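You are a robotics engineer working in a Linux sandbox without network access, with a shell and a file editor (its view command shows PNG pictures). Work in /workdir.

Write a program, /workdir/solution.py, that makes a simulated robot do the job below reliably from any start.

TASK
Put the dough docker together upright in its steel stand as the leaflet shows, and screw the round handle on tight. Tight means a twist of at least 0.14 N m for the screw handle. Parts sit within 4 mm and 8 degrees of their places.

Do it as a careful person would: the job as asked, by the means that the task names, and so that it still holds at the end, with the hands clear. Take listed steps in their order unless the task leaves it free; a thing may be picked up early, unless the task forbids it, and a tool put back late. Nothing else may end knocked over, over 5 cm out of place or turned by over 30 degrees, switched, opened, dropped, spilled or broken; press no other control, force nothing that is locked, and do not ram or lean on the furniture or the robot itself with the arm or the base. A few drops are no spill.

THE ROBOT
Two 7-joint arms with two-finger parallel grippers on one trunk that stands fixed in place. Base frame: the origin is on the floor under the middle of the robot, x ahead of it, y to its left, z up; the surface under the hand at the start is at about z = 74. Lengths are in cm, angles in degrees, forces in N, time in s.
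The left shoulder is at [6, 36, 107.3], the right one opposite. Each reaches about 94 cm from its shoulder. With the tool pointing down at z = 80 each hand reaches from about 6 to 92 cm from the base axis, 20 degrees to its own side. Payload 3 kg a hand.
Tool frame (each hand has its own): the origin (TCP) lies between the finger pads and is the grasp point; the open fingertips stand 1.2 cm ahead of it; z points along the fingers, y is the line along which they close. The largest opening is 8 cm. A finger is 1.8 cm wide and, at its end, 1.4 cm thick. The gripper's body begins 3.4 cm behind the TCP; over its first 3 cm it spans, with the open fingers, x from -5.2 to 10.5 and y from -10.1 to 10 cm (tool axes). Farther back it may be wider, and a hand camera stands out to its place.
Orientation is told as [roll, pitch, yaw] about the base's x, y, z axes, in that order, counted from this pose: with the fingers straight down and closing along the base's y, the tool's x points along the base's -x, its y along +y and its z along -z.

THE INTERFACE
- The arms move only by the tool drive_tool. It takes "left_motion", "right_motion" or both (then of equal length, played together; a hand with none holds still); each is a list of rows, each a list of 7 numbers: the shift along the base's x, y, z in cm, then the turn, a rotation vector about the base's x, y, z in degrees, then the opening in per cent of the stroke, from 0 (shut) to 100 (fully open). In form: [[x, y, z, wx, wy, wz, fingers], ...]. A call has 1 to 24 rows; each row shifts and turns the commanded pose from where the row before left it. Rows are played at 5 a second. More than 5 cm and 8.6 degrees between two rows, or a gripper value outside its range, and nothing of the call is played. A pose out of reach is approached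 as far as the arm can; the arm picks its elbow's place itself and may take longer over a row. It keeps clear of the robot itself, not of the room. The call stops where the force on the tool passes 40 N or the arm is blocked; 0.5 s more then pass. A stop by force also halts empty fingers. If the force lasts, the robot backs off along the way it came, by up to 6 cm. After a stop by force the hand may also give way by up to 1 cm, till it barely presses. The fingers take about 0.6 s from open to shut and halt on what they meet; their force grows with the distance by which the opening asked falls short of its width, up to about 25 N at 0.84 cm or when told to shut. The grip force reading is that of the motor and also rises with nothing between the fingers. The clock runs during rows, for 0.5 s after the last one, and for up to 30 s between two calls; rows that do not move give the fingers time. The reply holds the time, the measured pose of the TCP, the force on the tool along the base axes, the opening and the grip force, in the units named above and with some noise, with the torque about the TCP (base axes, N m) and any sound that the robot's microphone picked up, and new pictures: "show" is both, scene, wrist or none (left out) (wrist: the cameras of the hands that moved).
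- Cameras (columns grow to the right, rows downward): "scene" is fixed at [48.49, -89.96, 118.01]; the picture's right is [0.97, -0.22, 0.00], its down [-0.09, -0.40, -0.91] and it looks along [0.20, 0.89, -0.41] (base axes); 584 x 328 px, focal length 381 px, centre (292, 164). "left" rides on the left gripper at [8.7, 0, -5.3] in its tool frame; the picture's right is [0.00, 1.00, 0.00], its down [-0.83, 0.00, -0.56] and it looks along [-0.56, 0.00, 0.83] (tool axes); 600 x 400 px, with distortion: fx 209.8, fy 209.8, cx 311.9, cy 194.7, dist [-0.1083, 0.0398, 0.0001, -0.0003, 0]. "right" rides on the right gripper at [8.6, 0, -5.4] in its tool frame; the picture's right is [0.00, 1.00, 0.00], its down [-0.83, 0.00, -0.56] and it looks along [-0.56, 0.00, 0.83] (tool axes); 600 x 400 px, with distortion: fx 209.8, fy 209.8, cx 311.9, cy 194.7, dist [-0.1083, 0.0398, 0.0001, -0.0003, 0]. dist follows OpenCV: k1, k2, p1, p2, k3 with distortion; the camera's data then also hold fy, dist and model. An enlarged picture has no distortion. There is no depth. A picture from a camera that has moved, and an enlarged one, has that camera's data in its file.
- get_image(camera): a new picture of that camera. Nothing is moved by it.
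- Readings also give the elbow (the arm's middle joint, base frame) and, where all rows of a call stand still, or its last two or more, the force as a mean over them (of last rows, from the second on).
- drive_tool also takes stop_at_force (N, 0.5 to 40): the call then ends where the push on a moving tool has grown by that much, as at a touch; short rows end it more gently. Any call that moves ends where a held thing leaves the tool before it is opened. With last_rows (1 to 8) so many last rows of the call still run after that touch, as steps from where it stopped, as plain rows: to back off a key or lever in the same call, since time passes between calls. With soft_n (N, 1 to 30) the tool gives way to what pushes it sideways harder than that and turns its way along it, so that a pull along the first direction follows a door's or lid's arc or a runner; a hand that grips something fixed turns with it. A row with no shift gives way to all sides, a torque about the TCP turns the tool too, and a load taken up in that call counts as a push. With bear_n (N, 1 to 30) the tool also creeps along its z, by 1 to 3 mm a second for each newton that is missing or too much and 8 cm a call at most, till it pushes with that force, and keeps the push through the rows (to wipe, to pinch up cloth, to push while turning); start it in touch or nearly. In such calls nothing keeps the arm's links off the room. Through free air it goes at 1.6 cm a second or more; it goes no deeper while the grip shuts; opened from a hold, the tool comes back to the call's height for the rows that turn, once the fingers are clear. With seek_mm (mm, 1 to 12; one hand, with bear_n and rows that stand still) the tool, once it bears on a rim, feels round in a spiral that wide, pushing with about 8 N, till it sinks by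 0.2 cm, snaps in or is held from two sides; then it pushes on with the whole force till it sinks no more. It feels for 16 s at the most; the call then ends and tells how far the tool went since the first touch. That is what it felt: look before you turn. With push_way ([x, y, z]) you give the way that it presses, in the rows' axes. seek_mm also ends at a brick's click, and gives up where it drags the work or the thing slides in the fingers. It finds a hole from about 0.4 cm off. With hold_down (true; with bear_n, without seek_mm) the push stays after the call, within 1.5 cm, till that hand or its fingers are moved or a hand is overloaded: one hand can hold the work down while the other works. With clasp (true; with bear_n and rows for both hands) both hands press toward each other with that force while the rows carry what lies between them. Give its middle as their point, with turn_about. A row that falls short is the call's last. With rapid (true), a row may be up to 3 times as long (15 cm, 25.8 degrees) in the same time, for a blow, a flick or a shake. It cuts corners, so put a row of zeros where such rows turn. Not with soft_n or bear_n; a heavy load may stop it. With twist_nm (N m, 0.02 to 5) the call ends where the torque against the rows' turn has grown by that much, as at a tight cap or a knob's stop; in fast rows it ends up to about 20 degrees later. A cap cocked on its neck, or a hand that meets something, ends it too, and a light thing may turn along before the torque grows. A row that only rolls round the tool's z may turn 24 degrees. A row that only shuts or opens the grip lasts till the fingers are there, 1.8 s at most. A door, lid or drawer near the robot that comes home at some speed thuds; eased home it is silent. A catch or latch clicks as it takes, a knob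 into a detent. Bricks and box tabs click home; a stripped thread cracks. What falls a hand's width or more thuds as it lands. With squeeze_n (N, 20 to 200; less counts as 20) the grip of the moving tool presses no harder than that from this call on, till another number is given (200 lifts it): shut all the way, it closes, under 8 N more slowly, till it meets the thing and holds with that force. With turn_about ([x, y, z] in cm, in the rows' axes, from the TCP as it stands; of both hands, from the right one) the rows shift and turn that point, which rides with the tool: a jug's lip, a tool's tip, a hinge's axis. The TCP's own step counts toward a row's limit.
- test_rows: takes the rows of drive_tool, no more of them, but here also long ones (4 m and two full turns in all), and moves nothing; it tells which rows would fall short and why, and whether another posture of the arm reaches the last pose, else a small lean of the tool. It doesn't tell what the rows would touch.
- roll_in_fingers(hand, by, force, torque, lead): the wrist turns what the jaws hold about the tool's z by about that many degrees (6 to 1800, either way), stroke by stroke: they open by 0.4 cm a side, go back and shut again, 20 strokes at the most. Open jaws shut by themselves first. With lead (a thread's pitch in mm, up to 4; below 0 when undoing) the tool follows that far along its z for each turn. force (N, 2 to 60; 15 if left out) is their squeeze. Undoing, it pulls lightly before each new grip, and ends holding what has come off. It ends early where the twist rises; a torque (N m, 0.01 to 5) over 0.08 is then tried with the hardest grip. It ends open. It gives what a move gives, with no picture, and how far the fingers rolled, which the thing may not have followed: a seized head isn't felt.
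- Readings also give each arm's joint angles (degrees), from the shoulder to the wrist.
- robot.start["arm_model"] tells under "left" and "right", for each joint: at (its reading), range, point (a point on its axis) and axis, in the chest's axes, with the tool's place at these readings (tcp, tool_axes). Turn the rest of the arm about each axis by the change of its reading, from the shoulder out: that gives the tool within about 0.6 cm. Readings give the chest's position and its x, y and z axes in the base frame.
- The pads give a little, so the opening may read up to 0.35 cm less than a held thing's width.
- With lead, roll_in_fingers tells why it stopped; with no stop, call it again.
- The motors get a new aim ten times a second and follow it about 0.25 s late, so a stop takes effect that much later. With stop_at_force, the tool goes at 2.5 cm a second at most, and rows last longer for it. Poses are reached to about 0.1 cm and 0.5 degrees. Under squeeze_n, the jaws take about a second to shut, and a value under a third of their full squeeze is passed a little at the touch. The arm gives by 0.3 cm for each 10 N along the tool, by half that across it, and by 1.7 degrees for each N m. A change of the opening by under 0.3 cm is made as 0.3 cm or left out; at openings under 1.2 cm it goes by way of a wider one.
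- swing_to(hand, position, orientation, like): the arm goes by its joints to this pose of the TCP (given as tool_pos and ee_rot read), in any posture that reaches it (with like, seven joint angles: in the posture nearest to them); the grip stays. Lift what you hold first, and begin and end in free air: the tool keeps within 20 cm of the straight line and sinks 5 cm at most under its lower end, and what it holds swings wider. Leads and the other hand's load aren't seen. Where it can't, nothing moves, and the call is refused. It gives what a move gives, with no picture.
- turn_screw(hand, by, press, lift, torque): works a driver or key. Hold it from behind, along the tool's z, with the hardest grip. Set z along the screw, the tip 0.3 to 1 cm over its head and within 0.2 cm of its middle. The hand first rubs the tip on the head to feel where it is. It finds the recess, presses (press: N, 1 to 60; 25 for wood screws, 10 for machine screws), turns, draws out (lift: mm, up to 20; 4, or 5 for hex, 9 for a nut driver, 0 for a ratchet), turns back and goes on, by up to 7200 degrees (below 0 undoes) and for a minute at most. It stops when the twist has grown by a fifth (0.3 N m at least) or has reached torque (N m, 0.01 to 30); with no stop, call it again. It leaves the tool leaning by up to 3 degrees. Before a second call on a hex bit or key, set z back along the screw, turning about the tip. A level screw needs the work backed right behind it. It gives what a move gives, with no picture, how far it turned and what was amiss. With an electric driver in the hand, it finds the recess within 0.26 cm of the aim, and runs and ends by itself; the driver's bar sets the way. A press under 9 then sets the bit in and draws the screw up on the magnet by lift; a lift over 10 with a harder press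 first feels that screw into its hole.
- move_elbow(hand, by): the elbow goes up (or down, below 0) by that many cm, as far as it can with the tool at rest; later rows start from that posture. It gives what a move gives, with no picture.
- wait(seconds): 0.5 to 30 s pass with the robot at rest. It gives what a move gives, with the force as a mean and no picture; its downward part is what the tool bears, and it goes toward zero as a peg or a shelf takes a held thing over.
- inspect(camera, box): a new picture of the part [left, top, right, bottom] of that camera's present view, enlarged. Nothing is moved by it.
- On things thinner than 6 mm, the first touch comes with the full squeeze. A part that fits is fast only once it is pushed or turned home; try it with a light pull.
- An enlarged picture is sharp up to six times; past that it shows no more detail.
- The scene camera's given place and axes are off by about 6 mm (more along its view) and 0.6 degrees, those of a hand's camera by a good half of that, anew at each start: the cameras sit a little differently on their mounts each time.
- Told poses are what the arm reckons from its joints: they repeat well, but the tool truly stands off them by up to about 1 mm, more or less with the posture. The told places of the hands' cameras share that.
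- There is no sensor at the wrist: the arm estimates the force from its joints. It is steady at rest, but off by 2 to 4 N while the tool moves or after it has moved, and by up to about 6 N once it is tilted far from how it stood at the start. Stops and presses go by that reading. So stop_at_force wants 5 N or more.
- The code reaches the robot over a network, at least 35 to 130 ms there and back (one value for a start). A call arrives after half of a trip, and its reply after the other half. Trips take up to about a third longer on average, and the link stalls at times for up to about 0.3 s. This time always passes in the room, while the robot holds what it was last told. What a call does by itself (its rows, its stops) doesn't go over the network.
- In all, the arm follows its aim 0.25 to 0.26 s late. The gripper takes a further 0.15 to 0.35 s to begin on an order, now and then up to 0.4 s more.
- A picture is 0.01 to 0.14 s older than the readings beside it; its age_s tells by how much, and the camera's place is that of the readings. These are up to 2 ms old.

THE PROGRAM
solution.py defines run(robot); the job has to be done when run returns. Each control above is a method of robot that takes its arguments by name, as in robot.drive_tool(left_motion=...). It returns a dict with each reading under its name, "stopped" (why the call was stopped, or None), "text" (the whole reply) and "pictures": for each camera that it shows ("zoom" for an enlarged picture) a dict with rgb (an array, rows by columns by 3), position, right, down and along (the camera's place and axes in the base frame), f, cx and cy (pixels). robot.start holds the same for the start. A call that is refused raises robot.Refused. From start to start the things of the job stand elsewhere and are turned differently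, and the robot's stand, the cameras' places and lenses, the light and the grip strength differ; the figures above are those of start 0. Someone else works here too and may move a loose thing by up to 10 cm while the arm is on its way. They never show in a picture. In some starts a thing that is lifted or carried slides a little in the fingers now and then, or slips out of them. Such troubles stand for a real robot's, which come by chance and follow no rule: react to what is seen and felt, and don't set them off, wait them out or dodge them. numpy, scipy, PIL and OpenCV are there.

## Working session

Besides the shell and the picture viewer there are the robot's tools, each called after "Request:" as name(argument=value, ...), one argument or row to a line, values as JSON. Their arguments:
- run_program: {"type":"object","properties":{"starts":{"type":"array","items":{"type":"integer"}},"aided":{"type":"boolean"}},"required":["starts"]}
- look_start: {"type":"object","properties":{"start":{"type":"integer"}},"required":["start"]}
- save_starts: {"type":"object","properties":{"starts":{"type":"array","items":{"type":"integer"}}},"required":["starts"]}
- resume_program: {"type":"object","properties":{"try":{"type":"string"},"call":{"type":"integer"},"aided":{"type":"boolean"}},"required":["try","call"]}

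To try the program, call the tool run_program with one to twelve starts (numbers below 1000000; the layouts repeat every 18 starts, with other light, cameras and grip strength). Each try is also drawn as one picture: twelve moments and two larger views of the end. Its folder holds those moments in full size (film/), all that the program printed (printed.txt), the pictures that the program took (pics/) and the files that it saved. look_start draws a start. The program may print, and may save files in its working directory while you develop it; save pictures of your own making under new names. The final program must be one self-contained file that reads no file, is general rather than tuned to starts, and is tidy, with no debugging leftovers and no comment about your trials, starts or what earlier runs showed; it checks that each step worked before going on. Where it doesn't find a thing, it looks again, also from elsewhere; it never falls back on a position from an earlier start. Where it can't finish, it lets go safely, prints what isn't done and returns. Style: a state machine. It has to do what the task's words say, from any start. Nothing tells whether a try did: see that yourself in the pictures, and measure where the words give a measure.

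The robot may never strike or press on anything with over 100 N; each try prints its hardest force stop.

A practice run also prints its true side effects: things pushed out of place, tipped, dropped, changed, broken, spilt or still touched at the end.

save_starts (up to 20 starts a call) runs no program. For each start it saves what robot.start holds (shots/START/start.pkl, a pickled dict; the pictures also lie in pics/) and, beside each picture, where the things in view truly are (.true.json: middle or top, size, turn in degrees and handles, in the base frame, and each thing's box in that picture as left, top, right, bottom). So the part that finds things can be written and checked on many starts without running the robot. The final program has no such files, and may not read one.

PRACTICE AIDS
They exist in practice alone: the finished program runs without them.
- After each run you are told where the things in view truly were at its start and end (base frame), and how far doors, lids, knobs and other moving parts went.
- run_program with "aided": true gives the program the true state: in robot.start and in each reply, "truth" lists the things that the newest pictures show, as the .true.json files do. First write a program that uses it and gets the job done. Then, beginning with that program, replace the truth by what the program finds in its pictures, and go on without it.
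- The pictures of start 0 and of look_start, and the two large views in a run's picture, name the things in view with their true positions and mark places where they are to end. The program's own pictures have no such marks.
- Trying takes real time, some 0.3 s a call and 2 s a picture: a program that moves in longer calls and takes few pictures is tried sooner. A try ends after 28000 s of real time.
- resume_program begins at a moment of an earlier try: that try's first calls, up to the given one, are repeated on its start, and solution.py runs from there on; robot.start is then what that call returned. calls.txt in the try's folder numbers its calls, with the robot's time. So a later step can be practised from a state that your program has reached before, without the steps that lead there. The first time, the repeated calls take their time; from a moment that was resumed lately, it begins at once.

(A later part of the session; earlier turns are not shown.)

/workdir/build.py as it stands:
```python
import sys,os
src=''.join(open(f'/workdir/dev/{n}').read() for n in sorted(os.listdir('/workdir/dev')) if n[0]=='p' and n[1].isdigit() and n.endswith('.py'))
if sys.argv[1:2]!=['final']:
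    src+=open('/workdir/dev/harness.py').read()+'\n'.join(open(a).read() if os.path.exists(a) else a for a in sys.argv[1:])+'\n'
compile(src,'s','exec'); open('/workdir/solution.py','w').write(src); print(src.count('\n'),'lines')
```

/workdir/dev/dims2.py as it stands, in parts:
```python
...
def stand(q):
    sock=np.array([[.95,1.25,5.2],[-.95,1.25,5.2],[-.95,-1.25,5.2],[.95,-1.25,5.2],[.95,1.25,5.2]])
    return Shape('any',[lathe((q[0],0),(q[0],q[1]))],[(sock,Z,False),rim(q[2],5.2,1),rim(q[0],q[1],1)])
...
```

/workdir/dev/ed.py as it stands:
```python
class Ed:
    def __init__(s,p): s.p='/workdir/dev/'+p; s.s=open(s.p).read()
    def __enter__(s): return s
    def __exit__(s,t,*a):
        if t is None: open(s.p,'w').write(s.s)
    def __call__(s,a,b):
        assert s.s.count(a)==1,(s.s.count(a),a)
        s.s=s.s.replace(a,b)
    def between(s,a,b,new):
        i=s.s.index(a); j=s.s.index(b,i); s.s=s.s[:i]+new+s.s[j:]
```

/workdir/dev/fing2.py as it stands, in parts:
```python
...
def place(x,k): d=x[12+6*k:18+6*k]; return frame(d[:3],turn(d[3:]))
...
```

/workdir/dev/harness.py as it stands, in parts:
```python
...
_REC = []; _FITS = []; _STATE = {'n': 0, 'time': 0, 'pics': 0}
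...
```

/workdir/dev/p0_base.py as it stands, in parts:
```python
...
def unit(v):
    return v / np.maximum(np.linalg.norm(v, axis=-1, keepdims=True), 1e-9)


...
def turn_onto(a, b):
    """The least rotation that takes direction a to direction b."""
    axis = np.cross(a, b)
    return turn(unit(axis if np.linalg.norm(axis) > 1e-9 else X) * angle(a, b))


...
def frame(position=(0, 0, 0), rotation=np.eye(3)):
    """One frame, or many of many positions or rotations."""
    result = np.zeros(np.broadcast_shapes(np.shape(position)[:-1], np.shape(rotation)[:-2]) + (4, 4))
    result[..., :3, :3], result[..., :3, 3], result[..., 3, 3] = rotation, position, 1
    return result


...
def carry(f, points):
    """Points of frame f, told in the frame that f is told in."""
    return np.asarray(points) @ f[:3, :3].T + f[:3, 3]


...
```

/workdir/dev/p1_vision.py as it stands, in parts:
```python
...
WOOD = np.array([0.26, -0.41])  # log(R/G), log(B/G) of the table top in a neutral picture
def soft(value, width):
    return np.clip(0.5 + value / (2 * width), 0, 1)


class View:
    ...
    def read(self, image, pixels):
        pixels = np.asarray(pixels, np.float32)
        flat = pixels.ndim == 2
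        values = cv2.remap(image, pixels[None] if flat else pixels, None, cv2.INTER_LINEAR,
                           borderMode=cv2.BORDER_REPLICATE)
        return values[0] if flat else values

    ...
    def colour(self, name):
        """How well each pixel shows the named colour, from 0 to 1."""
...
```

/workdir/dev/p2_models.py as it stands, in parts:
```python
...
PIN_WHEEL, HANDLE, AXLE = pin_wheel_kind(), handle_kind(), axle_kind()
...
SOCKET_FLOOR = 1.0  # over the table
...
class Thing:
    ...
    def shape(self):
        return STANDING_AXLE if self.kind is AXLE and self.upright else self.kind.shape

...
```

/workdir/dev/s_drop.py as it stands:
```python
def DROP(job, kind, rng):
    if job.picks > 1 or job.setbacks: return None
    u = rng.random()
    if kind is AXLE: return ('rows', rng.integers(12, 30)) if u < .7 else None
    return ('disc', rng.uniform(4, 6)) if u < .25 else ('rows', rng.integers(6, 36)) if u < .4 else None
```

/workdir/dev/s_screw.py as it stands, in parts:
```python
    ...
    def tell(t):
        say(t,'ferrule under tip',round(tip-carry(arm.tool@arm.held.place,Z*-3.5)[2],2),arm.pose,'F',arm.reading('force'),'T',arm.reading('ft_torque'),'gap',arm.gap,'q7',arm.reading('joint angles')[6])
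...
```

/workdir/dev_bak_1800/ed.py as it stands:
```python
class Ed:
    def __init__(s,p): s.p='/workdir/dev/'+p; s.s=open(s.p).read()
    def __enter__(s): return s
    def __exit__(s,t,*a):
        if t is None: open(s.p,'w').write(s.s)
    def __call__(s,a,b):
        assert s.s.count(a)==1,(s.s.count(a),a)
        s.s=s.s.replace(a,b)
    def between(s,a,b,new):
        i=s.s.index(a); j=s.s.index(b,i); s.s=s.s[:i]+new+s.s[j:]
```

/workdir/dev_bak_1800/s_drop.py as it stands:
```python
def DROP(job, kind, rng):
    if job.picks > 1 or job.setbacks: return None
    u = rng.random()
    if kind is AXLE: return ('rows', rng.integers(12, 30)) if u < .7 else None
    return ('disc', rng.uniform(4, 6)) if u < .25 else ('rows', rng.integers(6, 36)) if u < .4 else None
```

```bash
cd /workdir; cat >> dev/harness.py <<'E'
import faulthandler as _fh, resource as _rs
_fh.enable(open('fault.txt', 'w'))
_say = say
def say(*a):
    if a and a[0] == 'STATE': a = (*a, f'mem {_rs.getrusage(0).ru_maxrss >> 10}')
    _say(*a)
E
python3 build.py "RESUME='/workdir/runs/028_start74/ck_0337.pkl'" "STOP_AT=lambda j,n: n=='choose'"; ls -la --time-style=full-iso runs/028_start74 | tail -9; ls -la --time-style=full-iso runs/028_start7[2356]/{rec.pkl,ck_00*} | awk '{print $5,$7,$9}'; cat /sys/fs/cgroup/memory.max /sys/fs/cgroup/memory.events 2>/dev/null
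```

```text
1935 lines
-rw-r--r--   1 agent agent 13355129 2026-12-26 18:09:38.932521762 +0000 ck_0315.pkl
-rw-r--r--   1 agent agent 13355139 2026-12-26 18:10:00.992522816 +0000 ck_0327.pkl
-rw-r--r--   1 agent agent 10027670 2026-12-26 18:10:24.228523927 +0000 ck_0337.pkl
drwxr-xr-x   2 agent agent     4096 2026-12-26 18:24:34.468564574 +0000 film
-rw-r--r--   1 agent agent  1338473 1970-01-01 00:00:00.000000000 +0000 film.png
-rw-r--r--   1 agent agent    20441 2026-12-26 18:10:38.364524603 +0000 log.txt
drwxr-xr-x   2 agent agent    12288 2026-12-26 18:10:40.478224678 +0000 pics
-rw-r--r--   1 agent agent      312 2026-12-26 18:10:00.964522815 +0000 printed.txt
-rw-r--r--   1 agent agent    98966 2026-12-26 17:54:11.348411912 +0000 solution.py
36649275 17:58:40.532490286 runs/028_start72/ck_0083.pkl
36649455 17:59:03.712491394 runs/028_start72/ck_0092.pkl
80831608 18:39:13.400606592 runs/028_start72/rec.pkl
36647003 17:57:48.144487782 runs/028_start73/ck_0084.pkl
36647183 17:58:12.656488953 runs/028_start73/ck_0091.pkl
75424478 18:37:13.184600845 runs/028_start73/rec.pkl
36648463 17:58:37.028490119 runs/028_start75/ck_0084.pkl
36648643 17:58:59.876491211 runs/028_start75/ck_0091.pkl
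100562005 18:46:01.364626096 runs/028_start75/rec.pkl
36646962 17:56:58.616485414 runs/028_start76/ck_0083.pkl
36647142 17:57:28.876486861 runs/028_start76/ck_0090.pkl
72393570 18:36:34.060598975 runs/028_start76/rec.pkl
```

Request:
resume_program(
  try="028_start74",
  call=337,
  aided=true,
)

```text
start 74: the program ran to its end; ended at 459 s after 16 calls; force stops 0; side effects: none; picture: runs/029_start74/film.png
truly, at the start (base frame, cm): docker axle middle [70.4, -16.5, 85.0], turned -89.0 degrees; guide wheel middle [56.7, -11.8, 75.6], turned 81.0 degrees; pin wheel middle [61.4, 17.1, 75.9], turned 155.0 degrees; spacer middle [50.3, -17.8, 75.0], turned 74.0 degrees; pin wheel middle [55.0, 35.0, 75.7], turned -117.0 degrees; spacer middle [63.6, -24.1, 75.7], turned 166.0 degrees; pin wheel middle [72.4, 22.2, 75.9], turned -49.0 degrees; spacer middle [74.1, -13.1, 75.7], turned 5.0 degrees; pin wheel middle [70.5, 30.9, 75.9], turned 10.0 degrees; guide wheel middle [51.8, -27.7, 75.7], turned 26.0 degrees; screw handle middle [72.3, -21.4, 76.4], turned 119.0 degrees; pin wheel board middle [62.9, 25.2, 75.0], turned -84.0 degrees; axle board middle [63.5, -22.1, 76.1], turned -89.0 degrees; docker stand middle [64.5, 1.5, 76.6], turned -90.0 degrees
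truly, at the end (base frame, cm): docker axle middle [64.5, 1.5, 84.8], turned -90.0 degrees; guide wheel middle [64.4, 1.5, 83.1], turned 27.0 degrees; pin wheel middle [64.4, 1.5, 84.3], turned 121.0 degrees; spacer middle [64.5, 1.5, 87.9], turned -10.0 degrees; pin wheel middle [64.5, 1.4, 91.5], turned 150.0 degrees; spacer middle [64.4, 1.5, 90.3], turned 133.0 degrees; pin wheel middle [64.4, 1.5, 86.7], turned -90.0 degrees; spacer middle [64.4, 1.5, 85.5], turned 13.0 degrees; pin wheel middle [64.4, 1.5, 89.1], turned -30.0 degrees; guide wheel middle [51.8, -27.7, 75.7], turned 26.0 degrees; screw handle middle [72.3, -21.3, 76.4], turned 119.0 degrees; docker stand middle [64.5, 1.5, 76.6], turned -90.0 degrees; docker leaflet middle [90.6, -0.5, 87.3], turned -89.0 degrees; axle board middle [63.5, -22.1, 76.1], turned -89.0 degrees; pin wheel board middle [62.9, 25.2, 75.0], turned -84.0 degrees
Step 9: the pin wheel is in place.
```

```bash
cd /workdir; grep STATE runs/029_start74/log.txt; cat runs/029_start74/fault.txt; cat dev/t9.py | head -30; sed -n 1,40p dev/rv.py; ls dev; du -sh runs; ps aux --sort=-rss | head -5 | cut -c1-200
```

```text
[337 t0] STATE aim 8 mem 111
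[349 t454] STATE lower 8 mem 170
[352 t459] STATE verify 8 mem 170
[353 t459] STATE choose 9 mem 170
exec(open('/workdir/dev/ck.py').read())
import glob
LAY={}
for d in sorted(glob.glob('/workdir/runs/01[34]_*')):
    if os.path.exists(d+'/ck_9999.pkl'): LAY[int(d.split('start')[1])%18]=d
def full(s,n=10):
    s.built=[]
    for k in ORDER[:n]: s.built.append(Thing(k,s.seat(k)))
def desc(s,p,without=()):
    t=time.time(); r=s.plan_pick(p,without); t=time.time()-t
    if not r.arm: return 'NONE'
    cost,a,held,pose,gap=r; fb=finger_balls(p.kind.width,gap); body=a.body(pose[None],fb); wo=[p,*without]
    rf,rr=s.room(body[:,:len(fb)],wo)[0],min(s.room(body[:,len(fb):]+[0,0,h,0],wo)[0] for h in (0,2,4,6,9))
    return f'{a.side[0]}{angle(-Z,held[:3,2]):.0f}'+('' if np.isfinite(s.plan_mount(a,p.kind,held)[0]) else '*')+('c' if gap<p.kind.width+.6 else 'n' if gap<p.kind.width+1 else '')+(f'[{rf:.2f},{rr:.2f}]' if rf<.2 or rr<.3 else '')+(f'${cost:.0f}' if cost>10 else '')+(f'({t:.0f}s)' if t>3 else '')
if __name__=='__main__':
  for L in ([int(a) for a in sys.argv[1:]] or sorted(LAY)):
    j=ck(LAY[L]+'/ck_9999.pkl'); s=j.scene; out=[]; t=time.time()
    for p in s.loose: p.place=s.settle(p,p.views)[0]; p.views=[]
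    for kind in ORDER:
        p=min([p for p in s.loose if p.kind is kind],key=lambda p:apart(p.middle,s.stand.middle))
        d=desc(s,p); out.append(kind.name[:3]+':'+d+(str(p.middle[:2].round()) if d=='NONE' else ''))
        if d=='NONE' or s.plan_pick(p).cost>15:
            c0=s.plan_pick(p).cost
            for o in sorted([o for o in s.loose if o is not p and apart(o.middle,p.middle)<20],key=lambda o:apart(o.middle,p.middle)):
                d=desc(s,p,[o])
                if s.plan_pick(p,[o]).cost<c0-1:
                    out.append(f'<move {o.kind.name}:{desc(s,o)} then {d}>'); o.place=level((50,-40,77.5)); break
        s.loose.remove(p); s.built.append(Thing(kind,s.seat(kind)))
    print(L,' '.join(out),f'{time.time()-t:.0f}s',flush=True)
# usage: rv.py run cols scale  item...   (item: fN = fit N (all its views), N = view index)
exec(open('/workdir/dev/tl.py').read())
KINDS={k.name:k for k in [GUIDE, SPACER, PIN_WHEEL, HANDLE, AXLE, STAND, LEAFLET, AXLE_BOARD, PIN_BOARD]}
SHAPES={**{n:k.shape for n,k in KINDS.items()},'tip':axle_shape(-6),'socket':SOCKET}
def rec(run):
    import glob
    d=run if os.path.isdir(run) else (glob.glob(f'/workdir/runs/{run}')+glob.glob(f'/workdir/runs/{run}*'))[0]
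    return pickle.load(open(d+'/rec.pkl','rb'))
def getview(R,i):
    pics=R['rec'][i][2]['pictures']; p=pics.get('zoom') or list(pics.values())[0]
    m=R['views'].get(i); v=View(p,m['tone']) if m else View(p); v.idx=i
    if m: v.camera,v.tool,v.gap,v.side=m['camera'],m['tool'],m['gap'],m['side']; v.hidden=np.unpackbits(m['hidden'])[:v.hidden.size].reshape(v.hidden.shape)
    return v
def label(im,t):
    cv2.putText(im,t,(4,20),cv2.FONT_HERSHEY_SIMPLEX,.7,(0,0,0),4); cv2.putText(im,t,(4,20),cv2.FONT_HERSHEY_SIMPLEX,.7,(255,255,0),1); return im
if __name__=='__main__' and len(sys.argv)>4:
    R=rec(sys.argv[1]); ims=[]
    for it in sys.argv[4:]:
        if it[0] in 'fl':
            f=R['fits'][int(it[1:])]
            for i in (f[1] if it[0]=='f' else f[1][-1:]): ims.append(label(draw(getview(R,i),[(SHAPES[f[0]],f[2])]),f'{it} v{i} {f[3]:.2f}'))
        else: ims.append(label(draw(getview(R,int(it)),[]),it))
    sheet(ims,int(sys.argv[2]),float(sys.argv[3]))
cal0.pkl
cal0.py
ck.py
dims.py
dims2.py
dims3.py
drops.py
ed.py
ev.py
exlib.py
fing.py
fing2.py
fing3.py
harness.py
hd.py
jt.py
old_models.txt
oor.py
p0_base.py
p1_vision.py
p2_models.py
p3_arm.py
p4_scene.py
p5_find.py
p6_job.py
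rv.py
s_axle.py
s_drop.py
s_elbow.py
s_handle.py
s_measure.py
s_screw.py
s_stick.py
s_stick1.py
s_stick2.py
s_yaw.py
show.py
slides.py
slips.py
t10.py
t11.py
t12.py
t13.py
t14.py
t15.py
t16.py
t17.py
t18.py
t19.py
t2.py
t20.py
t3.py
t4.py
t5.py
t6.py
t7.py
t8.py
t9.py
t_survey.py
tl.py
tr.py
49G	runs
USER       PID %CPU %MEM    VSZ   RSS TTY      STAT START   TIME COMMAND
root         1  0.5  0.3  67416 14604 ?        S<Ll 08:12   3:41 /process_api --firecracker-init --addr 0.0.0.0:2024 --max-ws-buffer-size 32768 --block-local-connections --log-vsock-port 5002 --contro
agent    22248  0.0  0.1   7112  4220 ?        R    19:21   0:00 ps aux --sort=-rss
agent      444  0.0  0.0   5908  3384 ?        Ss   08:12   0:00 bash /dev/fd/3
```

```bash
cd /workdir; export OMP_NUM_THREADS=1 OPENBLAS_NUM_THREADS=1; grep -n "\.logs\|\.maps\|\.colour(" dev/*.py | grep -v "^dev/t[0-9]\|^dev/p1\|^dev/fing\|^dev/dims\|^dev/cal0" | cut -c1-200; cd dev; python3 - <<'E'
exec(open('/workdir/dev/ed.py').read())
with Ed('p0_base.py') as e:
    e('import itertools\n','import functools\nimport itertools\n')
with Ed('p1_vision.py') as e:
    e('''        self.size = np.array(rgb.shape[1::-1])
        self.logs = np.log(cv2.GaussianBlur(rgb.astype(np.float32), (0, 0), 1.0 if self.f > 400 else 0.7) + 6)
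''','''        self.rgb, self.size = rgb, np.array(rgb.shape[1::-1])
''')
    e('''        self.maps = {}
''','')
    e.between('    def colour(self, name):','class Shape:','''    def logs(self):
        return np.log(cv2.GaussianBlur(self.rgb.astype(np.float32), (0, 0), 1.0 if self.f > 400 else 0.7) + 6)

    @functools.lru_cache(maxsize=8)
    def layers(self, colour):
        """An image of the three log colours and of how well each pixel shows the named colour, from 0 to 1."""
        logs = self.logs()
        r, g, b = cv2.split(logs)
        red, blue, light = r - g + WOOD[0] - self.tone[0], b - g + WOOD[1] - self.tone[1], (r + g + b) / 3 - self.tone[2]
        grey = [soft(blue - 0.6 * red + 0.38, 0.1), soft(red + 0.2, 0.1), soft(0.13 - blue, 0.08), soft(0.3 - red, 0.08)]
        tests = {
            "red": lambda: [soft(red + 0.5 * blue - 0.33, 0.2)],
            "blue": lambda: [soft(blue - 0.4 * red - 0.22, 0.2)],
            "green": lambda: [soft(-0.15 - red, 0.15), soft(-0.1 - blue, 0.1)],
            "wood": lambda: [soft(red - 0.1, 0.08), soft(0.55 - red, 0.1), soft(-0.25 - blue, 0.08), soft(light + 0.8, 0.2)],
            "grey": lambda: grey,
            "pale": lambda: [*grey, soft(light + 0.6, 0.2)],
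            "black": lambda: [*grey, soft(-0.4 - light, 0.2)],
            "rough": lambda: [soft(cv2.morphologyEx(light, cv2.MORPH_GRADIENT, np.ones((5, 5))) - 0.2, 0.1)],
            "dark": lambda: [soft(-0.75 - light, 0.6)],
            "any": lambda: [np.zeros_like(light)],
        }
        return np.dstack([logs, np.float32(np.minimum.reduce(tests[colour]()))])


''')
with Ed('p5_find.py') as e:
    e('view.read(view.logs, ','view.read(view.logs(), ')
    e('view.read(view.colour(colour), pixels), weights','view.read(view.layers(colour), pixels)[..., 3], weights')
with Ed('p4_scene.py') as e:
    e('''            foot = carry(self.stand.place, Z * SOCKET_FLOOR)
            thing.place = frame(place[:3, 3], turn_onto(Z, place[:3, 3] - foot) @ self.stand.place[:3, :3])
''','''            # The hand goes by what its own camera sees now; what is known of the axle is only mended by it.
            foot = carry(self.stand.place, Z * SOCKET_FLOOR)
            along = unit(0.7 * thing.place[:3, 3] + 0.3 * place[:3, 3] - foot)
            thing.place = frame(foot - AXLE.low * along, turn_onto(Z, along) @ self.stand.place[:3, :3])
''')
with Ed('harness.py') as e:
    e('''    things = job.scene.loose + ([job.part] if job.part else [])
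    for t in things:
        for v in t.views: v.maps = {}
''','')
    e('''                if 'logs' in d: d['logs'] = d['logs'].astype(np.float16)
''','')
    e('''                if isinstance(x, View): x.logs = x.logs.astype(np.float32)
''','''                if isinstance(x, View) and 'logs' in x.__dict__: x.rgb = np.uint8(np.clip(np.exp(np.float32(x.__dict__.pop('logs'))) - 5.5, 0, 255))
''')
E
cat tl.py | head -30; cd ..; python3 dev/replay.py 028_start76
```

```text
dev/harness.py:86:        for v in t.views: v.maps = {}
dev/harness.py:110:                if isinstance(x, View): x.logs = x.logs.astype(np.float32)
dev/p5_find.py:12:        logs = view.read(view.logs, pixels[view.inside(pixels)])
dev/p5_find.py:33:            total, weights = total + weight * view.read(view.colour(colour), pixels), weights + weight
dev/tl.py:8:    im=np.clip((np.exp(view.logs)-6)/255,0,1)**gamma*255; im=np.ascontiguousarray(im.astype(np.uint8))
import pickle,sys,os,json,time
from PIL import Image
_src=''.join(open(f'/workdir/dev/{n}').read() for n in sorted(os.listdir('/workdir/dev')) if n[0]=='p' and n[1].isdigit() and n.endswith('.py'))
exec(compile(_src,'sol','exec'),globals())
np.set_printoptions(precision=3,suppress=True,linewidth=170)
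def load(run): return pickle.load(open(f'/workdir/runs/{run}/log.pkl','rb'))
def draw(view,items,gamma=0.8):
    im=np.clip((np.exp(view.logs)-6)/255,0,1)**gamma*255; im=np.ascontiguousarray(im.astype(np.uint8))
    for shape,place in items:
        p,n,c=shape.edges(place,view,300)
        for u,cc in zip(view.project(carry(place,p)),c): cv2.circle(im,tuple(np.round(u*8).astype(int)),7,(255,255,0) if cc else (0,255,255),-1,cv2.LINE_AA,3)
    return im
def sheet(ims,cols=3,sc=1.0,name='/tmp/m.png'):
    w,h=int(600*sc),int(400*sc); M=Image.new('RGB',(cols*w,((len(ims)+cols-1)//cols)*h))
    for k,im in enumerate(ims):
        im=Image.fromarray(im); M.paste(im.resize((int(im.width*sc),int(im.height*sc)),Image.LANCZOS),((k%cols)*w,(k//cols)*h))
    M.save(name)
def toolf(e,h=None):
    h=h or e['cam']; return frame_of(np.r_[e['state'][h+'_tool_pos'],e['state'][h+'_ee_rot']])
def corr_from(run):
    out={}
    L=load(run)
    for h in('left','right'):
        E=[e for e in L if e['cam']==h and e['tag'].startswith('finger') and e['tag'].split()[1] in('100','25')]
        mount=inverse(toolf(E[0]))@View(E[0]['pic']).camera; S=[]
        for e in E:
            v=View(e['pic']); v.camera=mount; S.append((v,pads_shape(e['state'][h+'_finger_gap'])))
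        F,sc=fit(S,np.eye(4),[.4,.4,.4,.3,.3,.3],search=0.8,slack=1,reaches=(12,8,5))
        F,sc=fit(S,F,[.4,.4,.4,.3,.3,.3],slack=.05,reaches=(6,4,3,3))
        out[h]=inverse(mount)@inverse(F)@mount
base 83 157
1 drive_tool peak 87 now 87
8 drive_tool peak 124 now 124
32 drive_tool peak 181 now 153
84 cpu 3.1
Step 1: the axle is in place.
Step 2: the guide wheel is in place.
138 drive_tool peak 197 now 181
Step 3: the pin wheel is in place.
diverged at 154 inspect drive_tool
```

```bash
cd /workdir; sed -i 's/np.exp(view.logs)/np.exp(view.logs())/' dev/tl.py; for s in 70 72 74 75 79; do echo "== $s"; grep -v "^\[[0-9]* t[0-9]*\]     \|fixtures\|views\|loose" runs/028_start$s/log.txt | grep -B3 -A9 "not where it was" | grep -v STATE | cut -c1-170; done
```

```text
== 70
[186 t259]   plan pin wheel left [ 73.19  16.36  76.79   0.03  -0.82 -14.42] held [0.01 0.   0.85] tau 0 gap 7.2 cost 2.6 without [] (0.3s)
[189 t266]   fit#39 pin wheel [51, 53, 188] [73.12 16.35 75.92] axis [-0.01  0.    1.  ] tilt 0.6 yaw 0.6 score 0.27 (0.1s)
[189 t266] SETBACK the pin wheel is not where it was
[216 t299]   fit#40 pin wheel [212, 215] [65.66 15.09 76.14] axis [-0.01  0.01  1.  ] tilt 0.7 yaw 1.8 score 0.75 (1.7s)
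[216 t299]   fit#41 pin wheel [212, 215] [65.66 15.17 75.93] axis [-0.01  0.    1.  ] tilt 0.8 yaw 1.8 score 0.72 (0.0s)
[216 t299]   plan pin wheel left [ 65.66  15.16  76.78   0.17  -0.8  -13.17] held [ 0.01 -0.    0.85] tau 0 gap 7.2 cost 3.6 without [] (0.4s)
[218 t304]   fit#42 pin wheel [212, 215, 217] [65.67 15.2  75.95] axis [-0.01  0.    1.  ] tilt 0.7 yaw 1.9 score 0.72 (0.1s)
== 72
[305 t392]   plan guide wheel right [ 48.64 -40.51  75.63   0.12   9.59   1.02] held [-0.19  0.    1.1 ] tau 10 gap 7.0 cost 5.6 without [] (0.4s)
[309 t401]   fit#48 guide wheel [41, 44, 308] [ 48.6  -40.49  74.49] axis [-0. -0.  1.] tilt 0.3 yaw 1.4 score 0.32 (0.1s)
[309 t401] SETBACK the guide wheel is not where it was
[335 t430]   fit#49 guide wheel [331, 334] [ 43.44 -43.11  74.48] axis [-0.01 -0.    1.  ] tilt 0.4 yaw -0.7 score 0.97 (0.5s)
[335 t430]   plan guide wheel right [ 43.46 -43.11  75.63   0.12  19.6   -0.86] held [-0.38  0.    1.06] tau 20 gap 7.0 cost 6.2 without [] (0.3s)
[337 t437]   fit#50 guide wheel [331, 334, 336] [ 43.4  -43.13  74.49] axis [-0.01 -0.    1.  ] tilt 0.4 yaw -2.1 score 0.96 (0.1s)
== 74
[136 t164]   plan pin wheel left [61.47 17.14 76.87 -0.13  9.16 -9.79] held [-0.15  0.    0.92] tau 10 gap 7.2 cost 3.3 without [] (0.5s)
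[139 t170]   fit#26 pin wheel [55, 57, 138] [61.45 17.18 75.93] axis [-0.01  0.    1.  ] tilt 0.8 yaw 5.3 score 0.26 (0.1s)
[139 t170] SETBACK the pin wheel is not where it was
[168 t213]   fit#27 pin wheel [164, 167] [63.42 21.89 76.1 ] axis [-0.02  0.    1.  ] tilt 1.0 yaw 6.2 score 0.76 (2.1s)
[168 t213]   fit#28 pin wheel [164, 167] [63.4  21.95 75.94] axis [-0.01 -0.    1.  ] tilt 0.8 yaw 6.3 score 0.74 (0.0s)
[168 t213]   plan pin wheel left [63.4  21.95 76.87  0.15  9.16 -8.69] held [-0.15  0.    0.92] tau 10 gap 7.2 cost 3.2 without [] (0.3s)
[170 t219]   fit#29 pin wheel [164, 167, 169] [63.37 21.99 75.96] axis [-0.02  0.    1.  ] tilt 1.0 yaw 6.3 score 0.76 (0.2s)
== 75
[297 t395]   plan spacer right [ 71.41 -38.82  76.72   0.38  -0.92  -0.34] held [0.02 0.   1.  ] tau 0 gap 4.0 cost 3.8 without [] (0.9s)
[299 t401]   fit#45 spacer [66, 69, 298] [ 71.58 -38.7   75.75] axis [-0.02 -0.01  1.  ] tilt 1.5 yaw 1.9 score 0.29 (0.1s)
[299 t401] SETBACK the spacer is not where it was
[326 t435]   fit#46 spacer [323, 325] [ 69.44 -41.11  75.7 ] axis [-0.01  0.    1.  ] tilt 0.8 yaw 0.4 score 0.97 (0.3s)
[326 t435]   plan spacer right [ 69.44 -41.12  76.71   0.34  -0.76 -29.46] held [ 0.01 -0.    1.  ] tau 0 gap 4.0 cost 4.3 without [] (0.6s)
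[328 t439]   fit#47 spacer [323, 325, 327] [ 69.45 -41.08  75.7 ] axis [-0.01  0.    1.  ] tilt 0.5 yaw -1.2 score 0.97 (0.1s)
== 79
[282 t355]   plan spacer right [ 56.03 -29.17  76.17   9.4   12.84  -3.42] held [-0.25 -0.    1.09] tau 50 gap 4.0 cost 6.7 without [] (1.2s)
[285 t361]   fit#45 spacer [75, 77, 284] [ 56.   -29.03  75.05] axis [-0.61 -0.07  0.79] tilt 38.0 yaw 178.8 score 0.31 (0.2s)
[285 t361] SETBACK the spacer is not where it was
[312 t390]   fit#46 spacer [308, 311] [ 49.2  -25.59  74.23] axis [-0.03 -0.01  1.  ] tilt 1.6 yaw 0.6 score 0.86 (0.4s)
[312 t390]   fit#47 spacer [308, 311] [ 49.15 -25.56  74.51] axis [-0.02 -0.01  1.  ] tilt 1.1 yaw 1.8 score 0.82 (0.0s)
[312 t390]   plan spacer right [ 49.15 -25.56  75.63   0.16   8.96  16.88] held [-0.17 -0.    1.11] tau 10 gap 4.0 cost 5.4 without [] (0.4s)
[314 t393]   fit#48 spacer [308, 311, 313] [ 49.07 -25.61  74.47] axis [-0.02 -0.    1.  ] tilt 1.0 yaw 1.4 score 0.82 (0.1s)
```

```bash
cd /workdir/dev; python3 - <<'E'
exec(open('/workdir/dev/ed.py').read())
with Ed('harness.py') as e:
    e('''            if r.get('pictures'): r = dict(r); _REC[-1] = (name, kw, r)
''','''            if r.get('pictures'):
                pics = {}
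                for k, p in r['pictures'].items():
                    with open('raw.bin', 'ab') as f: at = f.tell(); f.write(np.ascontiguousarray(p['rgb']).tobytes())
                    pics[k] = dict(p, rgb=(at, p['rgb'].shape))
                _REC[-1] = (name, kw, dict(r, pictures=pics))
''')
    e('''        _pk.dump(dict(start=robot.start, rec=''','''        raw = np.asarray(np.memmap('raw.bin', np.uint8, 'r'))
        for _, _, r in _REC:
            for p in (r.get('pictures') or {}).values() if isinstance(r, dict) else ():
                at, shape = p['rgb']; p['rgb'] = raw[at:at + np.prod(shape)].reshape(shape)
        _os.remove('raw.bin')
        _pk.dump(dict(start=robot.start, rec=''')
    e('''open('rec.pkl', 'wb'))''','''open('rec.pkl', 'wb'), protocol=5)''')
    e('del _LAST[:-40]','del _LAST[:-24]')
E
cd ..; python3 build.py dev/s_drop.py
```

```text
1941 lines
```

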